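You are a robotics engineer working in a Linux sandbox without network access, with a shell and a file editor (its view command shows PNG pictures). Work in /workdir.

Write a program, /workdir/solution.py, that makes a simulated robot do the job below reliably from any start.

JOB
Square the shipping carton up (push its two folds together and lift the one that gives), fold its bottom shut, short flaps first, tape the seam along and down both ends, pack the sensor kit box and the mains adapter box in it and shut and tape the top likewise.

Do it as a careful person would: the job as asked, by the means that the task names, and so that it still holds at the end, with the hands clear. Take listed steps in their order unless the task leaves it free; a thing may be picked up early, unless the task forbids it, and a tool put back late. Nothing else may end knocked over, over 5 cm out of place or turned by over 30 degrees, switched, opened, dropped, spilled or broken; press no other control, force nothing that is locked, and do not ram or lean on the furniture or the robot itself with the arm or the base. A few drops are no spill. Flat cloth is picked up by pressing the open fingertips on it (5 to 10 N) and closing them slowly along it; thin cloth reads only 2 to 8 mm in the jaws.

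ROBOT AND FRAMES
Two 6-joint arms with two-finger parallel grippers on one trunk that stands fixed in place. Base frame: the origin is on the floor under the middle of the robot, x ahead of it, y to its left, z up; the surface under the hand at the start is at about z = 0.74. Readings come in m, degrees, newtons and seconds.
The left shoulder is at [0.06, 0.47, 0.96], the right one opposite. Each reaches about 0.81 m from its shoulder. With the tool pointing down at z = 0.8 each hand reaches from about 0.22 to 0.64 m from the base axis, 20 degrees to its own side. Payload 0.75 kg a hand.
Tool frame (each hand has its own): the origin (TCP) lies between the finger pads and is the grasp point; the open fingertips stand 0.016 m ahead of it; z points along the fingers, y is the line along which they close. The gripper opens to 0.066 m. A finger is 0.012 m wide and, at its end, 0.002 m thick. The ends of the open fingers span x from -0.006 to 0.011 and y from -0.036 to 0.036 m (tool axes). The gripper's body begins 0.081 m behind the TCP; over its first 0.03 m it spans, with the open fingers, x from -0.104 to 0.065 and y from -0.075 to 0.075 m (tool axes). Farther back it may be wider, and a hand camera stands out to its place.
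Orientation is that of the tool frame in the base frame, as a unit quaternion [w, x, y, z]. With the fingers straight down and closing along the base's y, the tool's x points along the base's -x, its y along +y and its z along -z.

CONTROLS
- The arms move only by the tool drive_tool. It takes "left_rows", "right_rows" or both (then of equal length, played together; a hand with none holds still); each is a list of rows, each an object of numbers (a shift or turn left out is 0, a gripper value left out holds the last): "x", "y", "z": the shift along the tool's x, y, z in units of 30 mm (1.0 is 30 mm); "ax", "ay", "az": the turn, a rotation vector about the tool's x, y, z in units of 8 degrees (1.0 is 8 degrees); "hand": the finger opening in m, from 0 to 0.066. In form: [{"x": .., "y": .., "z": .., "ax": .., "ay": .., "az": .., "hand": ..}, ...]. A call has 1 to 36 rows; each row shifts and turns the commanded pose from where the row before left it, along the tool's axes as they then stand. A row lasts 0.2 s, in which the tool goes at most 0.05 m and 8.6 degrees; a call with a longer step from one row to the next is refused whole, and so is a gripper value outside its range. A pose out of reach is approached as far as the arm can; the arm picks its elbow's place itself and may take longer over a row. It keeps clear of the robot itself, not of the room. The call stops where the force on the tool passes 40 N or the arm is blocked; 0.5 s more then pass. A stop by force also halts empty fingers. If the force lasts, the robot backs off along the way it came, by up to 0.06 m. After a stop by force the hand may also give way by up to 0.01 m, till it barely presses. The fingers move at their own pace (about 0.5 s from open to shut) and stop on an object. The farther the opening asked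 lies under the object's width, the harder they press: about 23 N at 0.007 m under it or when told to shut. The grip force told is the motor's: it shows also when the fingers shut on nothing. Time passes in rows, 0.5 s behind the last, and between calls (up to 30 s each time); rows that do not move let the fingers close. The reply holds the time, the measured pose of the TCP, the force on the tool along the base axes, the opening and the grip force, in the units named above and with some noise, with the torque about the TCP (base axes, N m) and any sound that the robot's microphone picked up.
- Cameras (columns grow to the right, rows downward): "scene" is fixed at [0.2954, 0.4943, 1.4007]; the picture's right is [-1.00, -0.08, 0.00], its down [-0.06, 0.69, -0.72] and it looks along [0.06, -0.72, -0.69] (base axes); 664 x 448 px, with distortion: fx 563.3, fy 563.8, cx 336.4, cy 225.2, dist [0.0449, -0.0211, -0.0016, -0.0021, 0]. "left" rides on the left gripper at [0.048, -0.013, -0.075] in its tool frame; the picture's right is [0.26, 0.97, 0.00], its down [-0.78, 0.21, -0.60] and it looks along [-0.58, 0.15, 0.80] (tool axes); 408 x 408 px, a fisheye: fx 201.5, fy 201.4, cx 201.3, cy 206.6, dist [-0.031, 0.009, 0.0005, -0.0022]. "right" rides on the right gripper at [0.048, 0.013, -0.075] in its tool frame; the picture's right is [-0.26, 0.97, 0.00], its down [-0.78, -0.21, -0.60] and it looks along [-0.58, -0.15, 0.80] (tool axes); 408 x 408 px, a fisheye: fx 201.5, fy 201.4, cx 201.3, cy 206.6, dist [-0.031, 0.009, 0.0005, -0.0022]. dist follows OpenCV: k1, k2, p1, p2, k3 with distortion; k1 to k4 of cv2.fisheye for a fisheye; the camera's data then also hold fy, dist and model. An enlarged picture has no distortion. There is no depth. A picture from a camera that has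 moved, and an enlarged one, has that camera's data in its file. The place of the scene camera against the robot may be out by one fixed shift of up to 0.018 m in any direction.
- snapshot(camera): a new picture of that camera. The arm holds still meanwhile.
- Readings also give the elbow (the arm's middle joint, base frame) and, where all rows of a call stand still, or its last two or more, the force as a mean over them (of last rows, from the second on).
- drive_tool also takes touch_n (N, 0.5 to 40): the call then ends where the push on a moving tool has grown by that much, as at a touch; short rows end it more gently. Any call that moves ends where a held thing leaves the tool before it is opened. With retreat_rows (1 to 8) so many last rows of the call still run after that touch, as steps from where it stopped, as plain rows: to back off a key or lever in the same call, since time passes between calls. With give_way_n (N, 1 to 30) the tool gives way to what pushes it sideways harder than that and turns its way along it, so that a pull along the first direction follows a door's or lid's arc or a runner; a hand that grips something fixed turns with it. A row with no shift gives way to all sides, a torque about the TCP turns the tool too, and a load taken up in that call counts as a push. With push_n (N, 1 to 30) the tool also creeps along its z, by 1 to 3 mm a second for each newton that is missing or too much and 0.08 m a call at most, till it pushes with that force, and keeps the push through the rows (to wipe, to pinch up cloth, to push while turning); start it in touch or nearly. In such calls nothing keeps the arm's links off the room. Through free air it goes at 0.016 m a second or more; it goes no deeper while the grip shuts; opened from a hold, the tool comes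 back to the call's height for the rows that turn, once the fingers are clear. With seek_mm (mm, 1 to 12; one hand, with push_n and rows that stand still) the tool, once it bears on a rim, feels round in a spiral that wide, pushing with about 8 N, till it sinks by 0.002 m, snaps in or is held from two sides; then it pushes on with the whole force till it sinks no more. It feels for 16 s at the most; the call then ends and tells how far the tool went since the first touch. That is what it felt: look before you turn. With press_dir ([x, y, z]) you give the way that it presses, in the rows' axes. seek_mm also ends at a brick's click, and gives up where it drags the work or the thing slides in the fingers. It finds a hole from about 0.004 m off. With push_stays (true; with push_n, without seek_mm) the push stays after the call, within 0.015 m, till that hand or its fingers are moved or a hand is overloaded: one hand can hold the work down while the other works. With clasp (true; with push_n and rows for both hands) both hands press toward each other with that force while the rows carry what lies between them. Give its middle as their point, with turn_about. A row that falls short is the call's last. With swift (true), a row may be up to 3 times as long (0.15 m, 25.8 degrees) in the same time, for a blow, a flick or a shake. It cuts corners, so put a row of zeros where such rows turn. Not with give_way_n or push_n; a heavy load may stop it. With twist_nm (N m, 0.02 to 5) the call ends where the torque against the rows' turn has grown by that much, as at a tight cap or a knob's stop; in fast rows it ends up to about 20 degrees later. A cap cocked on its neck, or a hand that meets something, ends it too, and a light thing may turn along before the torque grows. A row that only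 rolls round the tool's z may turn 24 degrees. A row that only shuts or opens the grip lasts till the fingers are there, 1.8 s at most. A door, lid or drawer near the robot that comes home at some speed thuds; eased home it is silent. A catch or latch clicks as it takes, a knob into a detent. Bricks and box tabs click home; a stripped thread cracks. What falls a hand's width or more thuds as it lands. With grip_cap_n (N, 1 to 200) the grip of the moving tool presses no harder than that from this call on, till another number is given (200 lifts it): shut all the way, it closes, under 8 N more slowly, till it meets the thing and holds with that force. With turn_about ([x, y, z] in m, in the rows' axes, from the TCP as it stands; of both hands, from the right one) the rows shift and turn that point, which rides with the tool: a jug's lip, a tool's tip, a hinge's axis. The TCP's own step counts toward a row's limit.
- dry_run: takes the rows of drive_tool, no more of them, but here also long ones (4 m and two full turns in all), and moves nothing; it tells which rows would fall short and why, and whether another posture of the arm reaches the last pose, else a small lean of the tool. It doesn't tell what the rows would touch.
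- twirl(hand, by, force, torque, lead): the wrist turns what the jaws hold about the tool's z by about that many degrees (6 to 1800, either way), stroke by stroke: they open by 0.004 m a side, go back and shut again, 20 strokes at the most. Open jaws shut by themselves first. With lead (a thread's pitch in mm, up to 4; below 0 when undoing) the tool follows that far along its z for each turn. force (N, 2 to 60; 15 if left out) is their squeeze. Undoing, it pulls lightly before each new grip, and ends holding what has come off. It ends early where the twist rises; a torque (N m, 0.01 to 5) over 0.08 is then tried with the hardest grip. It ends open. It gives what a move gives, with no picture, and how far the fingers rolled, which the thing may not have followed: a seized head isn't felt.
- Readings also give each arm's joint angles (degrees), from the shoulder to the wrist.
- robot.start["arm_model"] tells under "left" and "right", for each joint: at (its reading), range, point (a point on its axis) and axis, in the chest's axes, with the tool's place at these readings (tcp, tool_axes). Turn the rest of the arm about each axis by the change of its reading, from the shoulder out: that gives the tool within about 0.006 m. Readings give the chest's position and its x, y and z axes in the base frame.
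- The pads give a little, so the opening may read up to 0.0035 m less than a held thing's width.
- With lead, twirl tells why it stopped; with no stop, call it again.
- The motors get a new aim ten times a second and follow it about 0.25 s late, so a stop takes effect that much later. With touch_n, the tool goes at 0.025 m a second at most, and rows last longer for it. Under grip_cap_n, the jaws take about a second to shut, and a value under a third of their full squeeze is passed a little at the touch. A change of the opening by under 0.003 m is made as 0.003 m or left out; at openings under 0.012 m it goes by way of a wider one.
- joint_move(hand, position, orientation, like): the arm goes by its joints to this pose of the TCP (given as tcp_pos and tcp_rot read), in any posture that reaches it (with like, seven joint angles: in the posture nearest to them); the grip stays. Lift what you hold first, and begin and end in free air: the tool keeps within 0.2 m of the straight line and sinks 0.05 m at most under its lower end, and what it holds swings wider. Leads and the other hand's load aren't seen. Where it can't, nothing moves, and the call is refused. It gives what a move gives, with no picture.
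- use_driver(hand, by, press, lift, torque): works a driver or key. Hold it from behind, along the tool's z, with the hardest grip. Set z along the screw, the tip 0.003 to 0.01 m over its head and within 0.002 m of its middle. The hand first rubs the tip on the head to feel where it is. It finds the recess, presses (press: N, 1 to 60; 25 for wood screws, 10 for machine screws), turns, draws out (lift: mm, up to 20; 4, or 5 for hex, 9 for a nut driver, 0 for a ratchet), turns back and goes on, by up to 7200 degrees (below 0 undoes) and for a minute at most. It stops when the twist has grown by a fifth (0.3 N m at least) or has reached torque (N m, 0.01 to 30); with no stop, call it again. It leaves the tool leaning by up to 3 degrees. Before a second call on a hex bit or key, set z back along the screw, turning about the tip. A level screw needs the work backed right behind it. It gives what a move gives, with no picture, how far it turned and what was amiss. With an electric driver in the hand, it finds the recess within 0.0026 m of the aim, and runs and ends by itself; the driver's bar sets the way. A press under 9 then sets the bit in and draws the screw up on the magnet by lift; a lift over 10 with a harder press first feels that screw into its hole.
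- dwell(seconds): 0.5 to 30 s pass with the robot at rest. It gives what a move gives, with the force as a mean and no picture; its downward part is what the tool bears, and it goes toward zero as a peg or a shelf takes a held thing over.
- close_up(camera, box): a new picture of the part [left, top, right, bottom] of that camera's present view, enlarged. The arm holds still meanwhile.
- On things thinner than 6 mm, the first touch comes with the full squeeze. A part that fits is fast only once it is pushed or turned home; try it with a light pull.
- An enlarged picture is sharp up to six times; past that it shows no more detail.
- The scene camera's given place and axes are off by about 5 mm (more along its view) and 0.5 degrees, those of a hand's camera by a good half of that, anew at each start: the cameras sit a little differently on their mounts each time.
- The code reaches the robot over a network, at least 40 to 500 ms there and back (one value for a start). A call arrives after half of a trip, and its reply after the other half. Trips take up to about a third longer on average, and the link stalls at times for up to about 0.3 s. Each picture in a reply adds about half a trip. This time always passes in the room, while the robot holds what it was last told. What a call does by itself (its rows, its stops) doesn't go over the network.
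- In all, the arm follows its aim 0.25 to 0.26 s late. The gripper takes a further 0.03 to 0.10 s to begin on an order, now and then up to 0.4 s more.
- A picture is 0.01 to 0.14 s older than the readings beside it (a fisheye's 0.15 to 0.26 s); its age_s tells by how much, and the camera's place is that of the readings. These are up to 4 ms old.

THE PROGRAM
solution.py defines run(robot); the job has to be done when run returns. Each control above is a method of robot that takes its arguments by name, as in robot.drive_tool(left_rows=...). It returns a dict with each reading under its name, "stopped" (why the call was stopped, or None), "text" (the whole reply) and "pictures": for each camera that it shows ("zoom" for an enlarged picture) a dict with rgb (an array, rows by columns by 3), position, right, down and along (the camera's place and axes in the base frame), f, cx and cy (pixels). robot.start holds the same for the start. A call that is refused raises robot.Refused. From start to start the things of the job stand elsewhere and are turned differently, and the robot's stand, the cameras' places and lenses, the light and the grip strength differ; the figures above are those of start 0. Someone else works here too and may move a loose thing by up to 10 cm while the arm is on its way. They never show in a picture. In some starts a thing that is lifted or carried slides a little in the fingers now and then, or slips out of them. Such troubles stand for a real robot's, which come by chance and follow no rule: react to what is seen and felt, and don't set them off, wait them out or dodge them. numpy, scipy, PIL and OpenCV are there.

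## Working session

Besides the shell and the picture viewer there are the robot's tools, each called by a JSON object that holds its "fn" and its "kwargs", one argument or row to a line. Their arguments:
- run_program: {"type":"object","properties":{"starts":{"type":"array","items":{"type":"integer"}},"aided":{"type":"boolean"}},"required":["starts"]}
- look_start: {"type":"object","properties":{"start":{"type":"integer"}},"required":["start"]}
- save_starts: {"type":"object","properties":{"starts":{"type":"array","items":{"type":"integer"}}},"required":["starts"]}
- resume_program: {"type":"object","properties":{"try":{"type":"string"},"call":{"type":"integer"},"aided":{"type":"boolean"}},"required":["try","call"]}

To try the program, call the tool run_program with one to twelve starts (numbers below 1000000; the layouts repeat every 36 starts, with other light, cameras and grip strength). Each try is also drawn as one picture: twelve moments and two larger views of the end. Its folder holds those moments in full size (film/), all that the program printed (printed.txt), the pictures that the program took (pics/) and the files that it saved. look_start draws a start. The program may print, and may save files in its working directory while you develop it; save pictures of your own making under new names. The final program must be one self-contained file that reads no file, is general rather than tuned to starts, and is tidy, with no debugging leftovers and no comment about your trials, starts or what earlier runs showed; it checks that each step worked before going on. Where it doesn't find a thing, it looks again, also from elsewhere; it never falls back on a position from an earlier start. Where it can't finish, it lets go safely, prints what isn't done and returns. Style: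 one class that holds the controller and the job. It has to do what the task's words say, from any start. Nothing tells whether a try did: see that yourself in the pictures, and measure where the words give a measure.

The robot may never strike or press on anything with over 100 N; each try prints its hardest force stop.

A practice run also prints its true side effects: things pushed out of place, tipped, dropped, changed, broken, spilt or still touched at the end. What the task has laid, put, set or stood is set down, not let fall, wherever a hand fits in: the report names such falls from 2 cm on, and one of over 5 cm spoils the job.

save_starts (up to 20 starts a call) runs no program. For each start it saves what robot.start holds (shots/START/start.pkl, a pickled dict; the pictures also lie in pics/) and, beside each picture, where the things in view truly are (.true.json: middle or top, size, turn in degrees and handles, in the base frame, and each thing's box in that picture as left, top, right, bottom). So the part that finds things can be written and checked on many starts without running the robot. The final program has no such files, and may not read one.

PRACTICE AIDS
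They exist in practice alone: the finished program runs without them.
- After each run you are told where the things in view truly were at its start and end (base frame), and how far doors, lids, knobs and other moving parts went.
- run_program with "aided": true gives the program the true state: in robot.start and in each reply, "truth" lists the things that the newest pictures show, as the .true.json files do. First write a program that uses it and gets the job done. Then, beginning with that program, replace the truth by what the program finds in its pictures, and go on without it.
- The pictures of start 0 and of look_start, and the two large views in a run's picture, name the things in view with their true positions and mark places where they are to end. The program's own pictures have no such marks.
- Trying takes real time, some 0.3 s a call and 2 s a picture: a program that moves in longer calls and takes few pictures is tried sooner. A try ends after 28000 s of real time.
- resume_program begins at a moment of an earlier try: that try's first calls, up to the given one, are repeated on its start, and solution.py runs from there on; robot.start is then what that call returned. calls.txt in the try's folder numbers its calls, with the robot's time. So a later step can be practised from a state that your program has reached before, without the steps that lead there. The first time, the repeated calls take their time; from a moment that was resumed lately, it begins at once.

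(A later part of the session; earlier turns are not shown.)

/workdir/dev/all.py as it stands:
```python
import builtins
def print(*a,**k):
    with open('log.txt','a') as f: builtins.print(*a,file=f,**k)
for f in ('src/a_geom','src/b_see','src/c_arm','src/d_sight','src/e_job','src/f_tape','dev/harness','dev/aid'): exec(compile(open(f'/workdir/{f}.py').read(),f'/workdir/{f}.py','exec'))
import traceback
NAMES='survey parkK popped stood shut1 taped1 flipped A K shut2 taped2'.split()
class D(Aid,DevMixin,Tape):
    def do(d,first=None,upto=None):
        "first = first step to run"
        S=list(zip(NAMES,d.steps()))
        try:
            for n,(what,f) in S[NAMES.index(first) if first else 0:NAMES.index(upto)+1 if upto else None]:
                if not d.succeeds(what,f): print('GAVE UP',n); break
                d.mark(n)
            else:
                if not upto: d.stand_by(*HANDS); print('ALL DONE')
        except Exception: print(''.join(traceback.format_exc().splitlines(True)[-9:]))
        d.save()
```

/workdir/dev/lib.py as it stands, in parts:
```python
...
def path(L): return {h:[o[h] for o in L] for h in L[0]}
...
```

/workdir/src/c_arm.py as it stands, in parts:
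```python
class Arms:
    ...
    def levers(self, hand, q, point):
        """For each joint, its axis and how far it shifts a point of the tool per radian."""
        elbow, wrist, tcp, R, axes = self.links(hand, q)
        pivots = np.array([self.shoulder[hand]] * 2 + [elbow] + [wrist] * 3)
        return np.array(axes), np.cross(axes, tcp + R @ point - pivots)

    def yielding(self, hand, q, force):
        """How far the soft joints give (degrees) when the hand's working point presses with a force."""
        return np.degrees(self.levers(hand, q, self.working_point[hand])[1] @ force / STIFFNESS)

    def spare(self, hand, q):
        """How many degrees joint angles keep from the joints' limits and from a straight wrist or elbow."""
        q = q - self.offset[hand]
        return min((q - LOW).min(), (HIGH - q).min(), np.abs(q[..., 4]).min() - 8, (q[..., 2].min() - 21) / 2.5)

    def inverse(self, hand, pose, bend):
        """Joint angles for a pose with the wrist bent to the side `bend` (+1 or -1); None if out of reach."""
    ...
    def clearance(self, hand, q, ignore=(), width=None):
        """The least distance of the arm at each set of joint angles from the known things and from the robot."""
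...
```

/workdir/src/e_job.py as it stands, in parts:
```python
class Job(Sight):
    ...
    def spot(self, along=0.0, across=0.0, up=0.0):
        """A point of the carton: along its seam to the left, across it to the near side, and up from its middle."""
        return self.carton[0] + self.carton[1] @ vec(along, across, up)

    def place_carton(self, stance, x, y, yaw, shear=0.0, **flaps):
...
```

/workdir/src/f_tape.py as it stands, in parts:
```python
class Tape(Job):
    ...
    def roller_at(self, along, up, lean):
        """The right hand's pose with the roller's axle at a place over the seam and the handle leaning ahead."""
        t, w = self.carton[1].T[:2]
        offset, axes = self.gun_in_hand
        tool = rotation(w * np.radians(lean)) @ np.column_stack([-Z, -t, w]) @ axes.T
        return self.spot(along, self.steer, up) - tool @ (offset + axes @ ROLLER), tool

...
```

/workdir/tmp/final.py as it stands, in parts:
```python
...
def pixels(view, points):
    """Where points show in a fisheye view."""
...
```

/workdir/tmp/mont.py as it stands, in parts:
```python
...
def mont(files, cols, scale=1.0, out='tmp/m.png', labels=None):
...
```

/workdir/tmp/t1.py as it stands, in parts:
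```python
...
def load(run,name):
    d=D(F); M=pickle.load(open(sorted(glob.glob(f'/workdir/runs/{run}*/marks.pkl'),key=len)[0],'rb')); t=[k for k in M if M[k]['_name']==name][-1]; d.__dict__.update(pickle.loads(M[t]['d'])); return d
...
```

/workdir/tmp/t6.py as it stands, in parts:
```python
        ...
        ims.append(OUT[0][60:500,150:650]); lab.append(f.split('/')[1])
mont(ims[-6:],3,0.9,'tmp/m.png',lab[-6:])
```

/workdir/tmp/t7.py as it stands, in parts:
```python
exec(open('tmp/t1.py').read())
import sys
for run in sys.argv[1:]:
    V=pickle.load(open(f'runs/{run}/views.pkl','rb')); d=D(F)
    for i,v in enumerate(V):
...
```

```bash
cd /workdir; sed -n '/MARK carried/,/Could not/p' runs/108_start27/log.txt | head -75 | cut -c1-190
```

```text
== MARK carried call 222 t=446.5 real=700
   recheck tape gun [ 0.4475 -0.4041 -9.7201] 0.85
   tape g err [6. 4.] 0.3
         steer 0 0 0 0 -1 0 14 0 0.79
   confirm [-3. -1.  0.] 0.71
[246] -0.16 0.003 -20 0 | true -160 10 -7 axle t,z 1 2 | read -159 9 -11 axle 0 2 | piv 1 0 0 F 4 7 -6 car -1 3 1 0 
[251] -0.135 0.003 -20 0 | true -137 1 7 axle t,z 0 -0 | read -135 -0 4 axle 0 0 | piv 0 0 0 F -5 -6 -3 car -1 3 1 0 
         steer -0 0 -0 0 0 -0 0 0 0.81
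[254] -0.1213 0.003 -20 0 | true -123 5 6 axle t,z -1 -0 | read -118 2 4 axle 0 1 | piv -1 1 1 F -8 -6 -4 car -1 2 1 0  rip
         steer 2 -1 0 -0 -0 0 0 1 0.79
[257] -0.1213 0.025 -20 0 | true -124 5 26 axle t,z -0 0 | read -114 3 26 axle 0 1 | piv -1 0 3 F -4 1 -7 car -1 2 1 0 
         steer 2 -2 -1 -0 -1 0 -0 1 0.8
[260] -0.1213 0.05 -20 0 | true -124 3 51 axle t,z -0 0 | read -115 0 52 axle 1 1 | piv -1 0 3 F -4 0 -8 car -1 2 1 0 
         steer 0 -2 1 -0 1 -0 0 0 0.81
[263] -0.1213 0.069 -20 0 | true -118 1 75 axle t,z 0 -0 | read -113 -2 74 axle -0 0 | piv 1 0 2 F 0 -1 -8 car -1 2 1 0 
         steer -2 -1 -0 0 0 0 0 -1 0.78
[266] -0.105 0.07 -15 0 | true -102 3 72 axle t,z -0 0 | read -97 1 71 axle -0 0 | piv 0 0 2 F -5 -7 -1 car -1 2 1 0 
         steer 0 -1 0 0 0 0 0 -0 0.78
  !![268] heard: snap, rip
[269] -0.095 0.0648 -10 0 | true -90 6 69 axle t,z -1 -0 | read -89 4 66 axle -1 0 | piv 0 0 0 F -2 -5 4 car -1 2 1 0  snap, rip
         steer 4 -3 0 0 -1 -0 -0 -2 0.8
[272] -0.06 0.0648 0 0 | true -52 4 70 axle t,z 0 0 | read -50 3 66 axle -0 0 | piv 1 0 0 F -2 -2 3 car -1 2 1 0  rip, rip
         steer 3 -5 -0 -0 -0 -0 -0 -0 0.77
[275] -0.02 0.0648 15 0 | true -11 2 69 axle t,z 0 0 | read -11 -0 67 axle 1 -0 | piv -0 0 0 F -4 3 2 car -1 2 1 0  rip, rip, rip
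         steer -0 -5 -0 -0 1 0 0 -0 0.8
== MARK mid call 279 t=536.5 real=894
[281] 0.01 0.0648 19 0 | true 17 -1 69 axle t,z 1 0 | read 17 -1 66 axle 1 0 | piv 1 -0 0 F -3 3 3 car -1 3 1 0  rip
         steer -1 -4 -0 -0 0 0 0 0 0.79
[284] 0.04 0.0648 23 0 | true 46 0 69 axle t,z 1 0 | read 45 -0 66 axle 1 -0 | piv 0 -0 1 F -4 4 2 car -1 3 1 0  rip, rip
         steer 0 -4 0 -0 -1 -0 -0 -0 0.79
[287] 0.07 0.0648 28 0 | true 71 -0 69 axle t,z 1 0 | read 75 -1 65 axle 1 0 | piv 1 -0 2 F -5 4 2 car -1 3 1 0  rip
         steer -0 -4 0 0 0 0 0 1 0.78
[290] 0.097 0.0648 38 0 | true 95 -0 68 axle t,z 2 -0 | read 99 -0 63 axle 1 0 | piv 1 -0 2 F -7 5 0 car -1 3 1 0  rip, rip
         steer -1 -3 -1 -0 0 0 0 1 0.82
[293] 0.111 0.065 46 0 | true 122 4 58 axle t,z 0 1 | read 116 1 62 axle 0 0 | piv -0 -1 -0 F -6 7 -4 car -1 3 1 0 
         steer 4 -5 2 -3 0 -1 -1 -2 0.76
[296] 0.1218 0.056 53 0 | true 126 -1 48 axle t,z 0 2 | read 122 -2 48 axle 0 2 | piv 0 -0 -0 F -9 8 -6 car -2 3 1 0 
         steer -2 -4 -2 1 -0 1 1 0 0.78
[299] 0.1213 0.049 58 -2 | true 123 1 37 axle t,z 1 3 | read 113 0 44 axle 1 3 | piv -0 -0 -4 F -5 7 -6 car -2 3 1 0 
         steer 0 -4 2 1 -1 -0 -0 -3 0.79
[302] 0.1213 0.038 62 -4 | true 124 -2 22 axle t,z 3 2 | read 109 -2 34 axle 2 2 | piv 0 -0 -5 F 5 -2 -2 car -3 3 1 0 
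         steer -2 -3 0 0 -0 -0 -0 -1 0.77
[305] 0.1213 0.028 62 -2 | true 124 -0 9 axle t,z 2 3 | read 109 0 21 axle 2 2 | piv -1 -0 -6 F -6 7 -4 car -3 4 1 0 
         steer 0 -3 -0 1 0 -0 0 -1 0.74
[308] 0.1213 0.019 62 -2 | true 124 -1 -5 axle t,z 2 3 | read 109 0 8 axle 1 3 | piv 0 -0 -6 F 15 -9 -4 car -3 4 1 0 
         steer 1 -4 0 0 -0 -0 -0 -0 0.74
== MARK laid call 309 t=568.1 real=988
[311] 0.1213 0.012 62 0 | true 125 -1 -8 axle t,z 2 3 | read 109 -1 6 axle 2 3 | piv -0 -1 -6 F -5 6 -4 car -3 4 1 0 
[313] 0.1213 0.013 52 0 | true 124 0 -6 axle t,z 2 3 | read 106 -0 5 axle 2 3 | piv 0 -0 -6 F 14 -10 -3 car -4 3 1 0 
  !![314] heard: snap
[315] 0.1213 0.014 44 0 | true 127 -0 -4 axle t,z 2 2 | read 106 0 6 axle 1 2 | piv 1 -0 -6 F 11 -9 -2 car -4 3 1 0  snap
[317] 0.1213 0.014 37 0 | true 128 -1 1 axle t,z 1 2 | read 108 0 8 axle 1 2 | piv -0 -0 -6 F 9 -6 -2 car -4 3 1 0 
[319] 0.155 0.019 38 0 | true 180 3 9 axle t,z -0 2 | read 161 3 14 axle 0 1 | piv -0 -0 -5 F -10 8 -6 car -4 3 1 0 
[321] 0.15 0.09 25 0 | true 179 -0 84 axle t,z -1 1 | read 158 1 86 axle -0 1 | piv -0 0 -6 F 9 -8 2 car -4 3 1 0 
[324] -0.08 0.11 0 0 | true -61 -0 114 axle t,z 3 0 | read -75 -1 111 axle 0 0 | piv 3 -0 -3 F 1 4 -8 car -4 3 1 0 
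[337] inv true 394 -151 126 2 94 94 90 90 | guess -1 3 -1 | fit 5 0 0 -2 -2 -1 0 -0 [0.76 0.55]
Could not tape its bottom: the tape was cut short.
== MARK carried call 341 t=633.6 real=1125
   recheck tape gun [  0.4497  -0.4    -10.0177] 0.84
   tape g err [6. 5.] 1.0
         steer 0 0 0 0 -0 0 14 0 0.8
   confirm [-2. -3. -0.] 0.67
[364] -0.16 0.003 -20 0 | true -162 7 -6 axle t,z 1 2 | read -159 9 -11 axle 0 2 | piv 1 1 -0 F 4 6 -5 car 1 4 1 -1 
[370] -0.135 0.003 -20 0 | true -139 -0 8 axle t,z -1 -1 | read -136 -1 5 axle 0 -0 | piv -1 0 -0 F -5 -7 -3 car 1 4 1 -1 
         steer -1 1 1 0 0 0 0 -0 0.8
[373] -0.1213 0.003 -20 0 | true -123 1 7 axle t,z -1 -0 | read -117 1 6 axle 0 0 | piv -0 0 1 F -8 -5 -4 car 1 4 1 -1 
         steer 0 0 -0 -0 -0 0 -0 1 0.8
[376] -0.1213 0.025 -20 0 | true -123 3 28 axle t,z -0 0 | read -114 3 27 axle 0 0 | piv -0 0 2 F -4 -0 -8 car 1 4 1 -1 
         steer 3 -1 -1 -0 -0 0 -0 1 0.81
[379] -0.1213 0.05 -20 0 | true -121 -0 53 axle t,z 0 0 | read -114 1 53 axle 1 0 | piv 0 0 2 F -3 -1 -8 car 1 4 1 -1 
         steer -0 -1 -0 -0 1 0 0 0 0.8
[382] -0.1213 0.069 -20 0 | true -117 -2 75 axle t,z 0 -0 | read -110 -0 75 axle -0 -0 | piv 1 1 2 F 0 0 -7 car 1 4 1 -1 
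         steer -1 -1 0 0 -0 -0 0 -0 0.8
[385] -0.105 0.07 -15 0 | true -102 -1 74 axle t,z -1 -0 | read -95 -0 73 axle -0 0 | piv 0 0 2 F -5 -7 -1 car 1 4 1 -1 
         steer -0 -0 0 0 0 0 -0 -0 0.79
```

```bash
cd /workdir; cat > tmp/t8.py <<'E'
exec(open('tmp/t1.py').read())
import sys
rows=[]
for run in sys.argv[1:]:
    run,_,k=run.partition(':')
    V=pickle.load(open(f'runs/{run}/views.pkl','rb')); d=D(F)
    I=[i for i,v in enumerate(V) if 'carton' in v and v['carton'][0]!='lying' and min(v['carton'][2][-2:])>68]
    i=I[int(k or 0)]; row=[]
    for u in V[i-1:i+1]:
        d.place_carton(V[i]['carton'][0],*V[i]['carton'][2][:3]); c=pixels(u,d.spot(0,0,0.02)).astype(int)
        im=cv2.getRectSubPix(u['colour'],(220,180),(float(c[0]),float(c[1]))); im=cv2.resize(im,None,fx=1.8,fy=1.8,interpolation=cv2.INTER_CUBIC)[:,:,::-1].copy()
        cv2.putText(im,f"{run} {u['hand']} {u['n']}",(4,14),0,0.45,(255,255,255),1); row.append(im)
    rows.append(np.hstack(row))
if len(rows)%2: rows.append(rows[0]*0)
cv2.imwrite('tmp/m.png',np.vstack([np.hstack(rows[i:i+2]) for i in range(0,len(rows),2)]))
E
python -W ignore tmp/t8.py 108_start0 108_start11 108_start24 108_start27 108_start8 108_start4; for s in 0 11 18 24 8 16 4 10 15; do echo "--- $s"; sed -n '/MARK shut1/,$p' runs/108_start$s/log.txt | grep -E "   tape \[|heard|laid|mid" | cut -c1-60 | tr '\n' '|' | sed 's/== MARK//g; s/t=[0-9.]* real=[0-9]*//g; s/\[1 1 1 1 1 1 1 1 1 1\]//g; s/  */ /g'; echo; done
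```

```text
--- 0
 mid call 271 | laid call 291 | !![294] heard: snap| tape [1 1 0 0]| !![352] heard: snap, rip| mid call 360 | laid call 380 | !![383] heard: snap| mid call 453 | laid call 473 | !![476] heard: snap| tape [1 1 0 0]|
--- 11
 mid call 306 | laid call 326 | !![333] heard: snap| tape [1 1 0 0]| !![388] heard: snap, rip| mid call 396 | laid call 416 | !![419] heard: snap| !![450] heard: thud|
--- 18
 !![263] heard: snap, rip| mid call 271 | laid call 291 | !![294] heard: snap| mid call 364 | laid call 384 | !![387] heard: snap| tape [1 1 0 0]| mid call 455 | laid call 475 | !![483] heard: snap| tape [1 1 0 0]|
--- 24
 mid call 336 | laid call 356 | !![362] heard: snap| tape [0 0 0 0]| mid call 427 | laid call 447 | !![453] heard: snap| tape [0 0 0 0]| mid call 518 | laid call 538 | !![544] heard: snap| tape [0 0 0 0]|
--- 8
 mid call 270 | laid call 290 | !![293] heard: snap| tape [1 1 0 0]| !![353] heard: snap, rip| mid call 361 | laid call 381 | !![387] heard: snap| !![458] heard: snap, rip| mid call 466 | laid call 486 | !![489] heard: snap|
--- 16
 mid call 263 | laid call 283 | !![290] heard: snap| tape [0 0 0 0]| mid call 352 | !![376] right hand out of reach, approached as far as the |
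--- 4
 mid call 248 | laid call 268 | !![272] heard: snap| tape [1 1 1 1]|
--- 10
 mid call 260 | laid call 280 | !![283] heard: snap| tape [1 1 1 1]|
--- 15
 mid call 261 | laid call 281 | !![285] heard: snap| tape [1 1 1 1]| mid call 549 | !![570] heard: snap| !![583] heard: thud|
```

View /workdir/tmp/m.png

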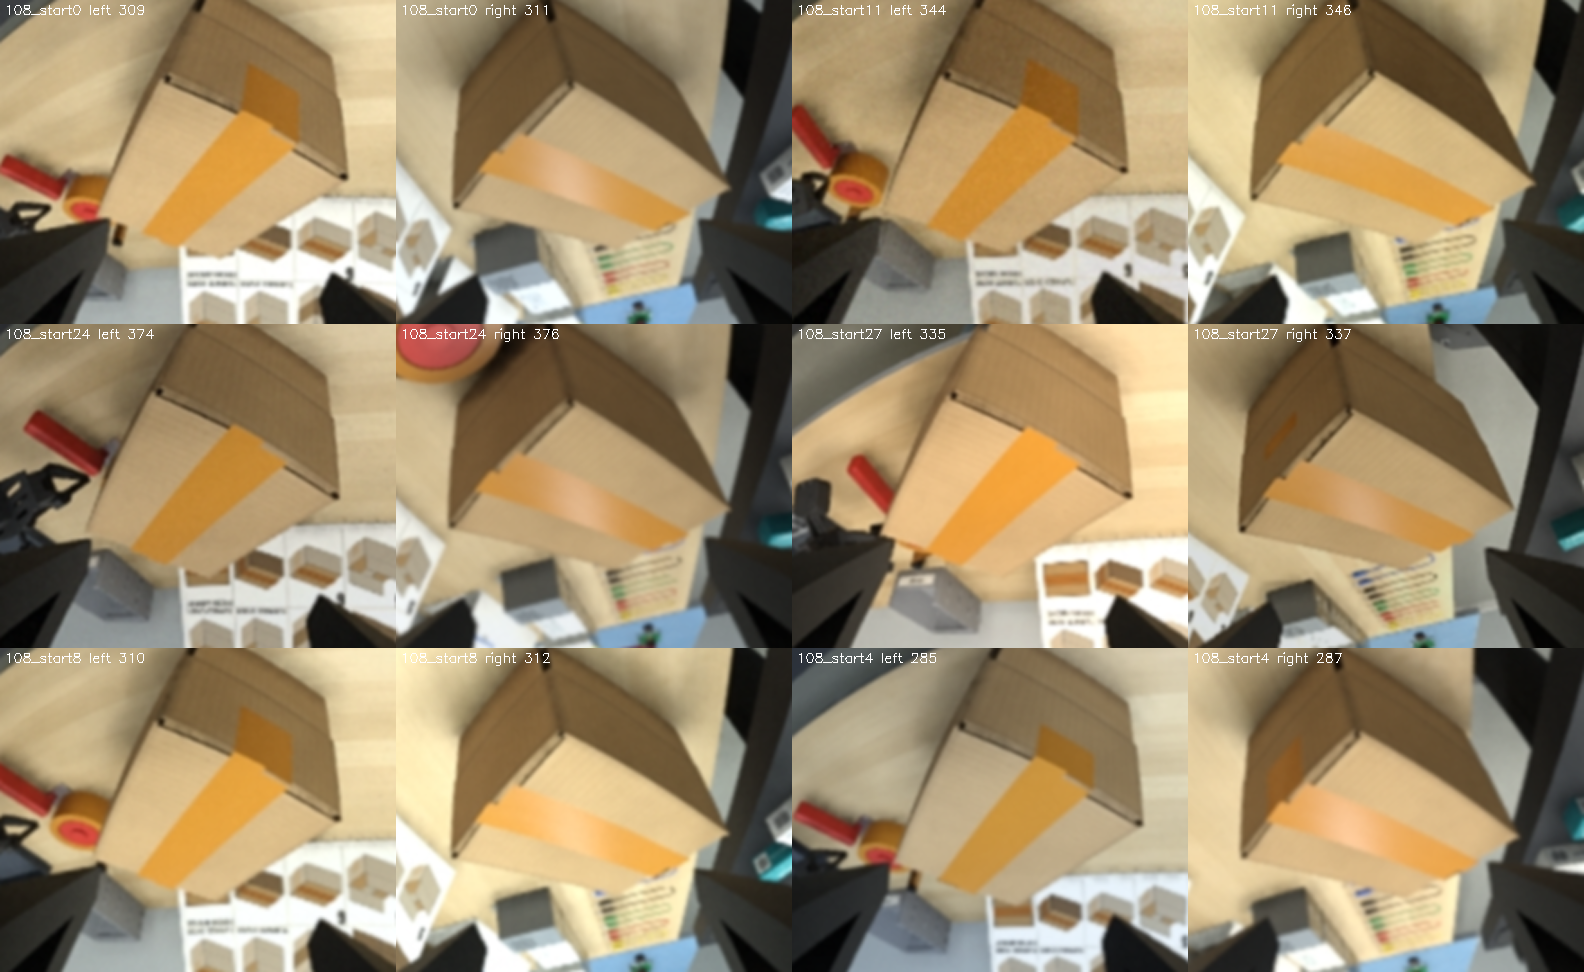

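```bash
cd /workdir; grep -l "| true" runs/*/log.txt | tr '\n' ' '; echo; for r in $(grep -l "\-0.1213 0.025" runs/*/log.txt | tail -8); do echo "== $r"; grep -E "\] -0.1213 0.0(03|25|5) |\] 0.1213 0.0(49|38|28) " $r | head -6 | cut -c1-175; done; for s in 0 8 11 16 18 24 27 4 10 15; do echo -n "$s: "; python - <<E
import pickle
M=pickle.load(open('runs/108_start$s/marks.pkl','rb'))
m=[v for v in M.values() if v['_name']=='mid'][0]; d=pickle.loads(m['d']); print(d['_w'],d['gun_in_hand'][0].round(4),d['offset']['right'].round(1))
E
done; head -c 1500 runs/108_start0/calls.txt; ls runs/108_start0
```

```text
runs/098_start1/log.txt runs/099_start1/log.txt runs/102_start1/log.txt runs/104_start14/log.txt runs/105_start7/log.txt runs/108_start27/log.txt 
== runs/102_start1/log.txt
[467] -0.1213 0.003 -20 0 | true -124 3 1 axle t,z -2 0 | read -121 1 3 axle -0 0 | piv -0 -0 2 F -9 -6 -5 car 3 3 -0 -1  rip
[470] -0.1213 0.025 -20 0 | true -123 3 22 axle t,z -2 0 | read -117 2 25 axle 0 0 | piv -1 0 3 F -4 -0 -8 car 3 3 -0 -1  snap, rip
[473] -0.1213 0.05 -20 0 | true -122 1 46 axle t,z -2 0 | read -116 1 50 axle -0 0 | piv -1 0 3 F -6 -1 -8 car 3 3 -0 -1 
[512] 0.1213 0.049 58 0 | true 126 2 30 axle t,z -1 3 | read 110 -3 40 axle 0 3 | piv -0 0 -3 F -5 8 -5 car 2 2 -0 -1  rip
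[515] 0.1213 0.038 62 0 | true 126 -1 17 axle t,z -1 2 | read 110 -4 28 axle 0 3 | piv 0 1 -2 F -7 9 -3 car 2 2 -0 -1 
[518] 0.1213 0.028 62 0 | true 125 1 8 axle t,z -1 2 | read 110 -3 19 axle 1 2 | piv 0 0 -3 F 5 1 -3 car 2 2 -0 -1  rip
== runs/104_start14/log.txt
[270] -0.1213 0.003 -20 0 | true -127 -40 31 axle t,z 4 -10 | read -121 -6 18 axle 3 -3 | piv -0 8 1 F -4 -5 -4 car -0 8 1 -1 
[273] -0.1213 0.025 -20 0 | true -127 -35 56 axle t,z 5 -10 | read -118 -1 43 axle 3 -3 | piv -1 8 1 F 0 -1 -8 car -0 8 1 -1 
[276] -0.1213 0.05 -20 0 | true -128 -31 82 axle t,z 5 -10 | read -120 2 69 axle 4 -3 | piv -1 8 1 F -1 -1 -7 car -0 8 1 -1 
[315] 0.1213 0.049 58 0 | true 96 -13 106 axle t,z 0 -7 | read 91 -18 91 axle 5 -8 | piv -1 -0 2 F -7 7 1 car 11 4 1 -4 
[318] 0.1213 0.038 62 0 | true 92 -15 106 axle t,z 2 -8 | read 86 -21 90 axle 6 -9 | piv -1 -1 2 F -5 7 5 car 11 4 1 -4 
[321] 0.1213 0.028 62 0 | true 100 -9 69 axle t,z 6 -3 | read 90 -29 59 axle 6 -7 | piv -1 -6 0 F -6 6 -3 car 11 7 1 -4 
== runs/105_start7/log.txt
[246] -0.1213 0.003 -20 0 | true -126 -62 11 axle t,z 5 -13 | read -122 -1 7 axle 1 -0 | piv 1 14 1 F -9 -4 -4 car -3 8 1 -2 
[249] -0.1213 0.025 -20 0 | true -126 -59 32 axle t,z 5 -13 | read -117 2 30 axle 1 0 | piv 1 14 2 F -5 -1 -9 car -3 8 1 -2 
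[252] -0.1213 0.05 -20 0 | true -125 -60 59 axle t,z 5 -13 | read -117 2 57 axle 1 -0 | piv 1 15 2 F -5 -2 -6 car -3 8 1 -2 
[291] 0.1213 0.049 58 0 | true 88 -13 67 axle t,z -2 3 | read 97 1 57 axle 3 2 | piv -3 2 5 F -5 6 0 car -3 8 1 -2 
[294] 0.1213 0.038 62 0 | true 82 -8 67 axle t,z 1 4 | read 92 -4 51 axle 4 1 | piv -3 -1 7 F -5 5 3 car -3 8 1 -2 
[297] 0.1213 0.028 62 0 | true 80 -8 66 axle t,z 2 3 | read 91 -4 46 axle 3 1 | piv -2 -1 9 F 2 -0 6 car -3 8 1 -2 
== runs/108_start27/log.txt
[254] -0.1213 0.003 -20 0 | true -123 5 6 axle t,z -1 -0 | read -118 2 4 axle 0 1 | piv -1 1 1 F -8 -6 -4 car -1 2 1 0  rip
[257] -0.1213 0.025 -20 0 | true -124 5 26 axle t,z -0 0 | read -114 3 26 axle 0 1 | piv -1 0 3 F -4 1 -7 car -1 2 1 0 
[260] -0.1213 0.05 -20 0 | true -124 3 51 axle t,z -0 0 | read -115 0 52 axle 1 1 | piv -1 0 3 F -4 0 -8 car -1 2 1 0 
[299] 0.1213 0.049 58 -2 | true 123 1 37 axle t,z 1 3 | read 113 0 44 axle 1 3 | piv -0 -0 -4 F -5 7 -6 car -2 3 1 0 
[302] 0.1213 0.038 62 -4 | true 124 -2 22 axle t,z 3 2 | read 109 -2 34 axle 2 2 | piv 0 -0 -5 F 5 -2 -2 car -3 3 1 0 
[305] 0.1213 0.028 62 -2 | true 124 -0 9 axle t,z 2 3 | read 109 0 21 axle 2 2 | piv -1 -0 -6 F -6 7 -4 car -3 4 1 0 
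0: {'left': 0.0, 'right': 0.0218} [-0.0202 -0.0002 -0.0304] [-0.5  0.3 -0.3  1.6  1.3 -3.8]
8: {'left': 0.0, 'right': 0.0217} [-0.0221  0.0002 -0.029 ] [ 1.1  0.1 -0.1 -2.9  0.6 -1.6]
11: {'left': 0.0, 'right': 0.0216} [-0.0187 -0.0002 -0.0318] [-0.2 -0.   0.2 -1.3  3.5 -0.6]
16: {'left': 0.0, 'right': 0.0217} [-0.0172  0.0001 -0.0285] [ 0.8  0.1  0.  -3.8  1.2  2.7]
18: {'left': 0.0, 'right': 0.0216} [-0.0187 -0.0004 -0.0311] [-0.4  0.1 -0.5  4.5 -0.3  0.3]
24: {'left': 0.0, 'right': 0.0218} [-0.0135 -0.001  -0.034 ] [-0.4  0.1  0.   1.4  0.9 -0.3]
27: {'left': 0.0, 'right': 0.0218} [-0.0209 -0.0002 -0.0315] [ 0.9  0.2 -0.1 -0.9 -1.3 -2.2]
4: {'left': 0.0, 'right': 0.0218} [-0.0271 -0.0004 -0.0258] [ 0.2 -0.1 -0.4  1.3 -0.9 -3.6]
10: {'left': 0.0, 'right': 0.0216} [-0.0206  0.0004 -0.0285] [-0.4 -0.1 -0.5  1.2 -0.7  4.2]
15: {'left': 0.0, 'right': 0.0216} [-0.0282 -0.0005 -0.0254] [ 0.3 -0.2 -0.1 -1.7  1.  -1.2]
1 1.2 s drive_tool
2 2.0 s joint_move
3 2.1 s snapshot
4 3.6 s drive_tool
5 3.7 s snapshot
6 5.0 s drive_tool
7 5.8 s joint_move
8 6.0 s snapshot
9 7.5 s drive_tool
10 7.7 s snapshot
11 12.4 s drive_tool
12 12.5 s snapshot
13 16.2 s drive_tool
14 16.3 s snapshot
15 18.6 s drive_tool
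16 20.8 s drive_tool
17 20.9 s snapshot
18 23.8 s drive_tool
19 24.6 s joint_move
20 24.7 s snapshot
21 28.0 s drive_tool
22 28.1 s snapshot
23 34.2 s drive_tool
24 43.4 s drive_tool
25 46.2 s drive_tool
26 47.2 s drive_tool
27 48.2 s drive_tool
28 48.3 s snapshot
29 49.8 s drive_tool
30 50.9 s drive_tool
31 52.3 s drive_tool
32 53.3 s drive_tool
33 54.9 s drive_tool
34 58.8 s drive_tool
35 59.8 s drive_tool
36 60.8 s drive_tool
37 63.0 s drive_tool
38 64.1 s drive_tool
39 65.7 s drive_tool
40 68.5 s drive_tool
41 69.4 s drive_tool
42 72.6 s drive_tool
43 73.8 s drive_tool
44 74.9 s drive_tool
45 75.9 s drive_tool
46 76.9 s drive_tool
47 77.0 s snapshot
48 78.5 s drive_tool
49 79.6 s drive_tool
50 80.6 s drive_tool
51 82.0 s drive_tool
52 83.1 s drive_tool
53 84.7 s drive_tool
54 89.0 s drive_tool
55 90.0 s drive_tool
56 91.0 s drive_tool
57 93.2 s drive_tool
58 94.0 s drive_tool
59 95.6 s drive_tool
60 99.0 s drive_tool
61 102.3 s drive_tool
62 102.4 s snapshot
63 106.5 s drive_tool
64 109.3 s drive_tool
65 110.3 s drive_tool
66 111.3 s drive_tool
67 112.3 s drive_tool
68 113.3 s drive_tool
69 114.6 s drive_tool
70 116.8 s drive_tool
71 121.2 s drive_tool
72 122.8 s drive_tool
73 126.0 s drive_tocalls.txt
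film
film.png
log.txt
marks.pkl
pics
printed.txt
solution.py
views.pkl<stdin>:3: DeprecationWarning: Pickle, copy, and deepcopy support will be removed from itertools in Python 3.14.
<stdin>:3: DeprecationWarning: Pickle, copy, and deepcopy support will be removed from itertools in Python 3.14.
<stdin>:3: DeprecationWarning: Pickle, copy, and deepcopy support will be removed from itertools in Python 3.14.
<stdin>:3: DeprecationWarning: Pickle, copy, and deepcopy support will be removed from itertools in Python 3.14.
<stdin>:3: DeprecationWarning: Pickle, copy, and deepcopy support will be removed from itertools in Python 3.14.
<stdin>:3: DeprecationWarning: Pickle, copy, and deepcopy support will be removed from itertools in Python 3.14.
<stdin>:3: DeprecationWarning: Pickle, copy, and deepcopy support will be removed from itertools in Python 3.14.
<stdin>:3: DeprecationWarning: Pickle, copy, and deepcopy support will be removed from itertools in Python 3.14.
<stdin>:3: DeprecationWarning: Pickle, copy, and deepcopy support will be removed from itertools in Python 3.14.
<stdin>:3: DeprecationWarning: Pickle, copy, and deepcopy support will be removed from itertools in Python 3.14.
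```

```bash
cd /workdir; cat > tmp/t9.py <<'E'
exec(open('tmp/t1.py').read())
for run,mk in (('108_start27','mid'),('108_start0','mid'),('108_start15','mid')):
    d=load(run,mk); d.steer=0
    print(run,d.stance,d.place.round(3))
    for name,(along,up) in (('start lo',(-0.135,0.003)),('start hi',(-0.1213,0.05)),('far hi',(0.1213,0.049)),('far lo',(0.1213,0.012))):
        out=[]
        for lean in (range(-70,-9,10) if along<0 else range(54,91,6)):
            q=d.inverse('right',d.roller_at(along,up,lean),1)
            out.append(f"{lean}:" + ('--' if q is None else f"{d.spare('right',q):.0f}/{1000*d.clearance('right',q[None],['mate','carton',*FLAPS],0.02)[0]:.0f}"))
        print('  ',name,*out)
    q=d.inverse('right',d.roller_at(-0.1213,0.025,-20),1); print(q.round(), 'compliance mm/N', [np.round(1000*(np.radians(d.yielding('right',q,f))@d.levers('right',q,d.working_point['right'])[1])@d.carton[1],1) for f in d.carton[1].T])
    q=d.inverse('right',d.roller_at(0.1213,0.025,58),1); print(q.round(), 'compliance mm/N', [np.round(1000*(np.radians(d.yielding('right',q,f))@d.levers('right',q,d.working_point['right'])[1])@d.carton[1],1) for f in d.carton[1].T])
E
python -W ignore tmp/t9.py; sed -n '/MARK flipped/,$p' runs/108_start15/log.txt | cut -c1-200;  sed -n '/MARK flipped/,$p' runs/108_start4/log.txt | cut -c1-200
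```

```text
108_start27 inverted [  0.389  -0.157 127.335]
   start lo -70:15/46 -60:19/67 -50:22/77 -40:24/77 -30:26/77 -20:28/77 -10:29/77
   start hi -70:19/73 -60:20/77 -50:21/77 -40:23/77 -30:24/77 -20:25/77 -10:27/77
   far hi 54:9/69 60:7/66 66:3/64 72:-- 78:-- 84:-- 90:--
   far lo 54:12/72 60:9/68 66:6/66 72:2/44 78:-- 84:-- 90:--
[  4.   8.  89.  39.  64. -38.] compliance mm/N [array([8., 0., 1.]), array([ 0. ,  3.1, -1.3]), array([ 1. , -1.3,  2.2])]
[ 91.  48.  44. -64. 100.  28.] compliance mm/N [array([ 6.3,  0.5, -1.3]), array([ 0.5,  3.4, -0.2]), array([-1.3, -0.2,  2.9])]
108_start0 inverted [  0.394  -0.152 128.808]
   start lo -70:13/-7 -60:18/5 -50:20/22 -40:22/56 -30:24/77 -20:26/77 -10:28/77
   start hi -70:17/2 -60:18/13 -50:20/47 -40:21/77 -30:23/77 -20:24/77 -10:26/77
   far hi 54:11/71 60:9/68 66:6/66 72:3/64 78:-- 84:-- 90:--
   far lo 54:13/74 60:11/71 66:8/68 72:5/44 78:-- 84:-- 90:--
[  4.  11.  86.  39.  65. -39.] compliance mm/N [array([ 8.2, -0.1,  1. ]), array([-0.1,  3.1, -1.3]), array([ 1. , -1.3,  2.2])]
[ 91.  46.  48. -64.  97.  29.] compliance mm/N [array([ 6.5,  0.4, -1.3]), array([ 0.4,  3.3, -0.3]), array([-1.3, -0.3,  2.9])]
108_start15 upright [  0.393  -0.149 124.783]
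   start lo -70:15/-27 -60:24/-6 -50:31/15 -40:33/27 -30:35/28 -20:30/30 -10:19/31
   start hi -70:23/20 -60:29/41 -50:31/62 -40:33/74 -30:34/75 -20:32/77 -10:22/77
   far hi 54:19/77 60:16/77 66:14/68 72:9/42 78:3/16 84:-- 90:--
   far lo 54:19/43 60:17/43 66:12/31 72:5/5 78:-- 84:-- 90:--
[  3.   6. 113.  69.  39. -70.] compliance mm/N [array([8.9, 0.1, 1.4]), array([ 0.1,  1.9, -1.3]), array([ 1.4, -1.3,  2.4])]
[ 91.  47.  65. -73.  83.  47.] compliance mm/N [array([ 7.2,  0.7, -1.6]), array([ 0.7,  2.9, -0.5]), array([-1.6, -0.5,  3.6])]
== MARK flipped call 331 t=650.6 real=1215
  !![339] stopped in row 2 (right hand): the force on the tool passed its limit at 40 N (the readings are from after the stop) (hand on the other arm); the commanded pose is now the measured one
Could not pack the mains adapter box: stopped in row 2 (right hand): the force on the tool passed its limit at 40 N.
   at call 339 664.6 ['pack', 'splay_long_flaps', 'reach_flaps', 'descend', 'settle', 'play']
[351] upr true 372 3 89 -2 0 0 1 -0 | guess -1 0 -0 | fit -1 -1 -0 1 1 -2 -0 -3 [0.66 0.66]
[369] upr true 371 6 91 -2 0 0 -30 -30 | guess 0 -4 -2 | fit 0 -2 -1 -0 -2 1 1 0 [0.7 0.6]
   recheck mains adapter box [ 0.0985 -0.0452 30.0405] 0.89
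   mains  err [1. 1.] -1.0
   confirm [1. 1. 0.] 0.7
[388] lower mains adapter box wall 88 l0 r0 f-30 b-30 c=[0.371 0.006 0.792] yaw=91 tilt=90       l dp=[ 5. -1.  6.] F=[ 1. -1.  1.] w=0.0492 r dp=[-0. -2. -7.] F=[-0. -0.  1.] w=0.066
    box [-34.  -4.  33.] 19
[390] lower mains adapter box wall 88 l0 r0 f-30 b-30 c=[0.371 0.006 0.792] yaw=91 tilt=90       l dp=[4. 1. 3.] F=[-4.  8.  1.] w=0.0492 r dp=[-0. -2. -7.] F=[-0. -0. -0.] w=0.066
    box [-49.  -4.  -3.] 18
   recheck mains adapter box [   0.3758   -0.041  -177.9176] 0.62
[397] upr true 371 6 91 -2 0 0 -30 -30 | guess 0 -2 -1 | fit 1 -1 -0 -0 0 1 1 0 [0.71 0.71]
== MARK A call 397 t=773.2 real=1412
   recheck sensor kit box [  0.0988   0.0839 119.7153] 0.94
   sensor err [1. 1.] -0.3
   confirm [ 0. -2. -0.] 0.68
[416] lower sensor kit box wall 88 l0 r0 f-30 b-30 c=[0.371 0.006 0.792] yaw=91 tilt=90       l dp=[3. 1. 4.] F=[ 1. -0.  0.] w=0.0534 r dp=[ 1. -3. -8.] F=[-1. -0.  2.] w=0.066
    box [ 2. -4. 82.] 6
[418] lower sensor kit box wall 88 l0 r0 f-30 b-30 c=[0.371 0.006 0.792] yaw=91 tilt=90       l dp=[ 3. -1.  4.] F=[-0. -1.  0.] w=0.0534 r dp=[ 1. -3. -8.] F=[-0. -0.  2.] w=0.066
    box [15. -5. 31.] 1
[420] lower sensor kit box wall 88 l0 r0 f-30 b-30 c=[0.371 0.006 0.792] yaw=91 tilt=90       l dp=[ 4. -1.  5.] F=[ 1. -1.  1.] w=0.0534 r dp=[ 1. -3. -8.] F=[-0. -0.  1.] w=0.066
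    box [15. -5. -1.] 1
[422] lower sensor kit box wall 88 l0 r0 f-30 b-30 c=[0.371 0.006 0.792] yaw=91 tilt=90       l dp=[3. 1. 3.] F=[-5.  8. -0.] w=0.0534 r dp=[ 1. -3. -8.] F=[-1. -1.  1.] w=0.066
    box [ 2. -4. -5.] 0
[424] lower sensor kit box wall 88 l0 r0 f-30 b-30 c=[0.371 0.006 0.792] yaw=91 tilt=90       l dp=[ 3. -1.  4.] F=[ 1. -0.  3.] w=0.0534 r dp=[ 1. -3. -8.] F=[-0.  0.  0.] w=0.066
    box [  0.  -4. -19.] 1
   recheck sensor kit box [   0.3775    0.0034 -178.9637] 0.78
[431] upr true 371 5 91 -2 0 0 -30 -30 | guess 1 -1 -0 | fit 1 -1 -0 0 1 1 1 0 [0.72 0.72]
== MARK K call 431 t=823.7 real=1493
[469] upr true 365 2 88 -2 105 89 51 -30 | guess 7 3 2 | fit -1 -1 -1 0 -1 1 -1 1 [0.73]
   let up near 65 11
== MARK near call 469 t=897.8 real=1621
[491] upr true 362 1 87 -3 105 89 53 47 | guess 2 -0 1 | fit 0 -1 1 -0 -1 -4 -0 -1 [0.67]
   let up far 48 12
== MARK shut2 call 491 t=940.1 real=1689
   station [  0.39   -0.155 127.   ] 8
[507] upr true 394 -148 125 -2 105 89 53 47 | guess -4 -8 2 | fit -1 -1 -0 1 -2 -0 -1 -1 [0.71]
== MARK carried call 507 t=972.3 real=1738
   recheck tape gun [ 0.3594 -0.5161 14.959 ] 0.84
   tape g err [ 0. -0.] -0.0
   confirm [1. 2. 0.] 0.7
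== MARK mid call 549 t=1047.5 real=1896
  !![570] heard: snap
Could not tape its top: the roller is stuck.
   at call 570 1076.2 ['tape', 'lay_strip', 'follow_seam']
  !![574] right hand out of reach, approached as far as the arm can: row 16 (row 16: the arm would meet the robot's body; short by 0.008 m and 1.0 degrees)
  !![575] right hand out of reach, approached as far as the arm can: row 8 (row 8: the arm is stretched; short by 0.021 m and 4.0 degrees)
  !![576] right hand out of reach, approached as far as the arm can: row 24 (row 24: joint 6 at its end (1 is at the shoulder); short by 0.012 m and 5.0 degrees)
  !![578] right hand out of reach, approached as far as the arm can: row 1 (row 1: joint 6 at its end (1 is at the shoulder); short by 0.01 m and 2.0 degrees)
  !![583] heard: thud
  !![587] right hand out of reach, approached as far as the arm can: row 19 (row 19: the arm would meet the other arm; short by 0.007 m and 5.0 degrees)
[589] upr true 394 -145 126 -2 105 90 90 90 | guess -1 -4 -1 | fit -1 -3 -1 2 -2 -1 -0 -0 [0.7  0.51]
   station [  0.39   -0.155 127.   ] 8
== MARK carried call 589 t=1116.6 real=2051
   recheck tape gun [ 0.3613 -0.5101 11.8971] 0.12
   recheck tape gun [  0.6493  -0.56   -23.9742] 0.28
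Could not tape its top: no hand can reach.
   at call 611 1171.0 ['tape', 'take_gun', 'come_to', 'approach']
[618] upr true 394 -145 126 -2 105 90 90 90 | guess -1 -3 -1 | fit -1 -1 -1 2 -2 -1 -0 -0 [0.74 0.74]
   station [  0.39   -0.155 127.   ] 8
== MARK carried call 618 t=1185.3 real=2144
Could not tape its top: no hand can reach.
   at call 618 1185.3 ['tape', 'take_gun', 'come_to', 'approach']
[622] upr true 394 -145 126 -2 105 90 90 90 | guess -1 -1 -1 | fit 0 -1 -1 2 -2 -1 -0 -0 [0.74 0.74]
GAVE UP taped2
== MARK flipped call 319 t=602.7 real=1071
  !![327] stopped in row 2 (right hand): the force on the tool passed its limit at 40 N (the readings are from after the stop) (hand on the other arm); the commanded pose is now the measured one
Could not pack the mains adapter box: stopped in row 2 (right hand): the force on the tool passed its limit at 40 N.
   at call 327 618.8 ['pack', 'splay_long_flaps', 'reach_flaps', 'descend', 'settle', 'play']
  !![331] stopped in row 3 (left hand): the force on the tool passed its limit at 40 N (the readings are from after the stop) (hand on the other arm); the commanded pose is now the measured one
Could not pack the mains adapter box: stopped in row 3 (left hand): the force on the tool passed its limit at 40 N.
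   at call 331 624.0 ['recover', 'see_carton', 'carton_views', 'watch', 'approach', 'swing', 'play']
  !![335] stopped in row 3 (left hand): the force on the tool passed its limit at 40 N (the readings are from after the stop) (hand on the other arm); the commanded pose is now the measured one
Could not pack the mains adapter box: stopped in row 3 (left hand): the force on the tool passed its limit at 40 N.
   at call 335 629.1 ['recover', 'see_carton', 'carton_views', 'watch', 'approach', 'swing', 'play']
  !![339] stopped in row 3 (left hand): the force on the tool passed its limit at 40 N (the readings are from after the stop) (hand on the other arm); the commanded pose is now the measured one
GAVE UP A
```

```bash
cd /workdir; cat tmp/mont.py; ls runs/108_start15/pics | tail -22 | tr '\n' ' '; ls runs/108_start4/film runs/108_start4/pics | tail -8 | tr '\n' ' '; sed -n 545,592p runs/108_start15/calls.txt | tr '\n' ';' | sed 's/drive_tool/d/g'
```

```text
import cv2, numpy as np, sys
def mont(files, cols, scale=1.0, out='tmp/m.png', labels=None):
    ims=[]
    for i,f in enumerate(files):
        im=cv2.imread(f) if isinstance(f,str) else f.copy()
        im=cv2.resize(im,None,fx=scale,fy=scale,interpolation=cv2.INTER_AREA if scale<1 else cv2.INTER_CUBIC)
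        if labels: cv2.putText(im,str(labels[i]),(5,20),0,0.6,(0,255,255),2)
        ims.append(im)
    h=max(i.shape[0] for i in ims); w=max(i.shape[1] for i in ims)
    rows=(len(ims)+cols-1)//cols
    M=np.zeros((rows*h,cols*w,3),np.uint8)
    for k,im in enumerate(ims):
        M[k//cols*h:k//cols*h+im.shape[0],k%cols*w:k%cols*w+im.shape[1]]=im
    cv2.imwrite(out,M)
643_right.json 643_right.png 651_right.json 651_right.png 653_left.json 653_left.png 655_left.json 655_left.png 657_right.json 657_right.png 659_right.json 659_right.png 665_right.json 665_right.png 671_left.json 671_left.png 673_right.json 673_right.png 675_left.json 675_left.png 677_right.json 677_right.png 340_left.json 340_left.png 342_right.json 342_right.png 358_left.json 358_left.png 361_right.json 361_right.png 545 1040.2 s d;546 1040.4 s snapshot;547 1042.1 s d;548 1045.7 s d;549 1047.5 s d;550 1049.9 s d;551 1050.2 s snapshot;552 1052.8 s d;553 1053.1 s snapshot;554 1055.8 s d;555 1056.1 s snapshot;556 1059.3 s d;557 1059.6 s snapshot;558 1062.0 s d;559 1062.3 s snapshot;560 1064.9 s d;561 1065.1 s snapshot;562 1066.9 s d;563 1067.2 s snapshot;564 1069.0 s d;565 1069.3 s snapshot;566 1070.7 s d;567 1071.0 s snapshot;568 1072.4 s d;569 1072.7 s snapshot;570 1076.2 s d;571 1077.5 s d;572 1079.0 s d;573 1080.3 s d;574 1085.2 s d;575 1087.6 s d;576 1093.2 s d;577 1094.5 s d;578 1095.7 s d;579 1096.9 s d;580 1098.1 s d;581 1100.5 s d;582 1101.6 s d;583 1103.2 s d;584 1107.8 s d;585 1108.1 s snapshot;586 1112.8 s d;587 1116.6 s joint_move;588 1116.8 s snapshot;589 1125.4 s d;590 1126.4 s d;591 1134.6 s d;592 1135.8 s d;
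```

View /workdir/runs/108_start4/film.png

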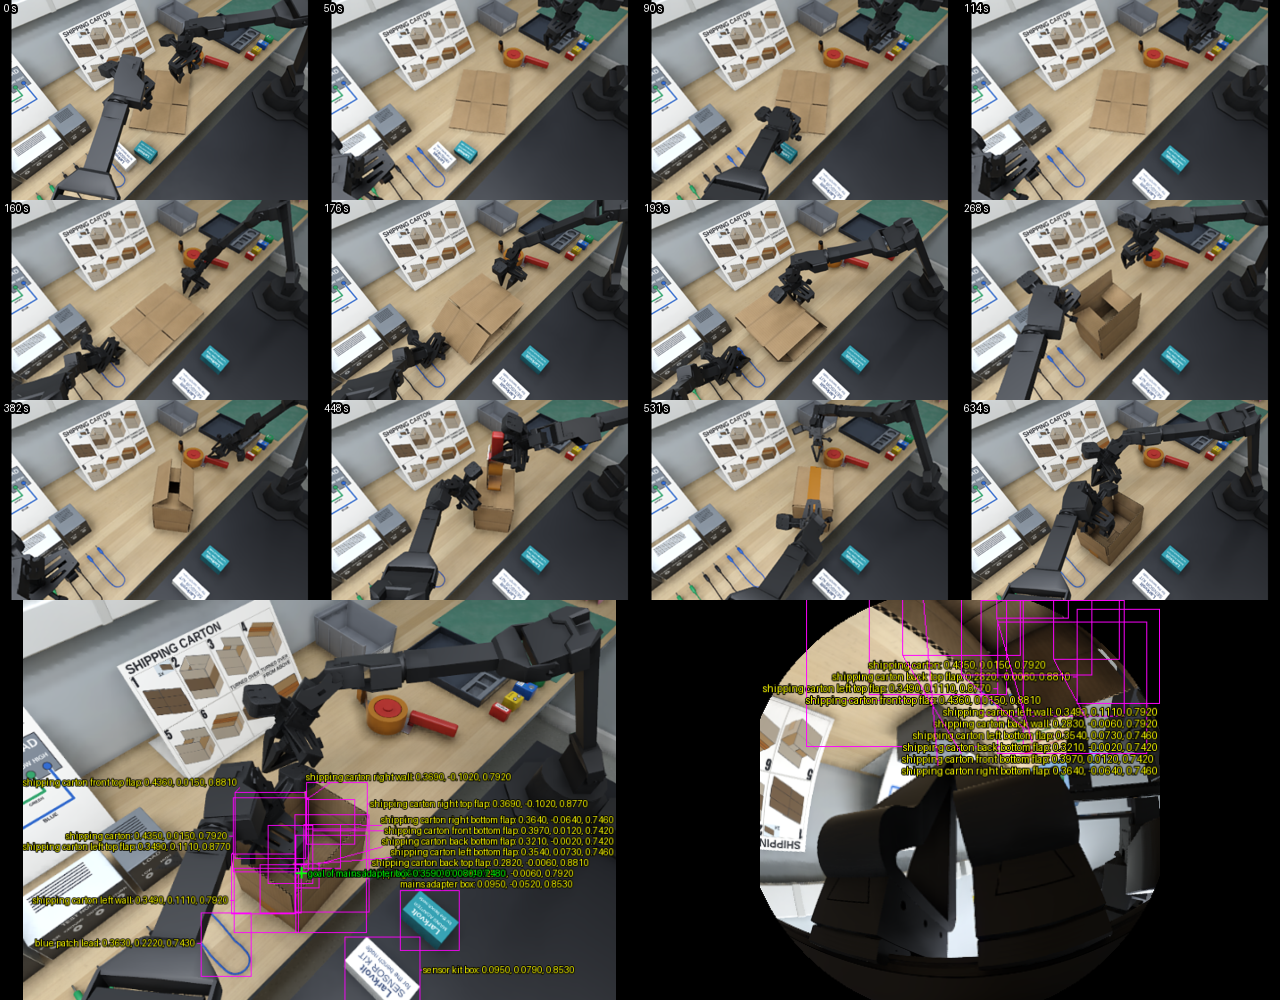

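```bash
cd /workdir; ls runs/108_start4/film; python - <<'E'
import sys,glob,cv2,pickle,numpy as np; sys.path.insert(0,'tmp'); from mont import mont
f=sorted(glob.glob('runs/108_start4/film/*'))
V=pickle.load(open('runs/108_start15/views.pkl','rb')); W=[v for v in V if v['n'] in (551,561,565,567,569,585,588)]
a=cv2.imread(f[-1]); print(a.shape,f[-3:])
mont([cv2.resize(a,(612,408))]+[v['colour'][:,:,::-1].copy() for v in W],4,labels=['4 end']+[v['n'] for v in W],scale=0.75)
E
```

```text
00_0s.png
01_50s.png
02_90s.png
03_114s.png
04_160s.png
05_176s.png
06_193s.png
07_268s.png
08_382s.png
09_448s.png
10_531s.png
11_634s.png
(400, 640, 3) ['runs/108_start4/film/09_448s.png', 'runs/108_start4/film/10_531s.png', 'runs/108_start4/film/11_634s.png']
```

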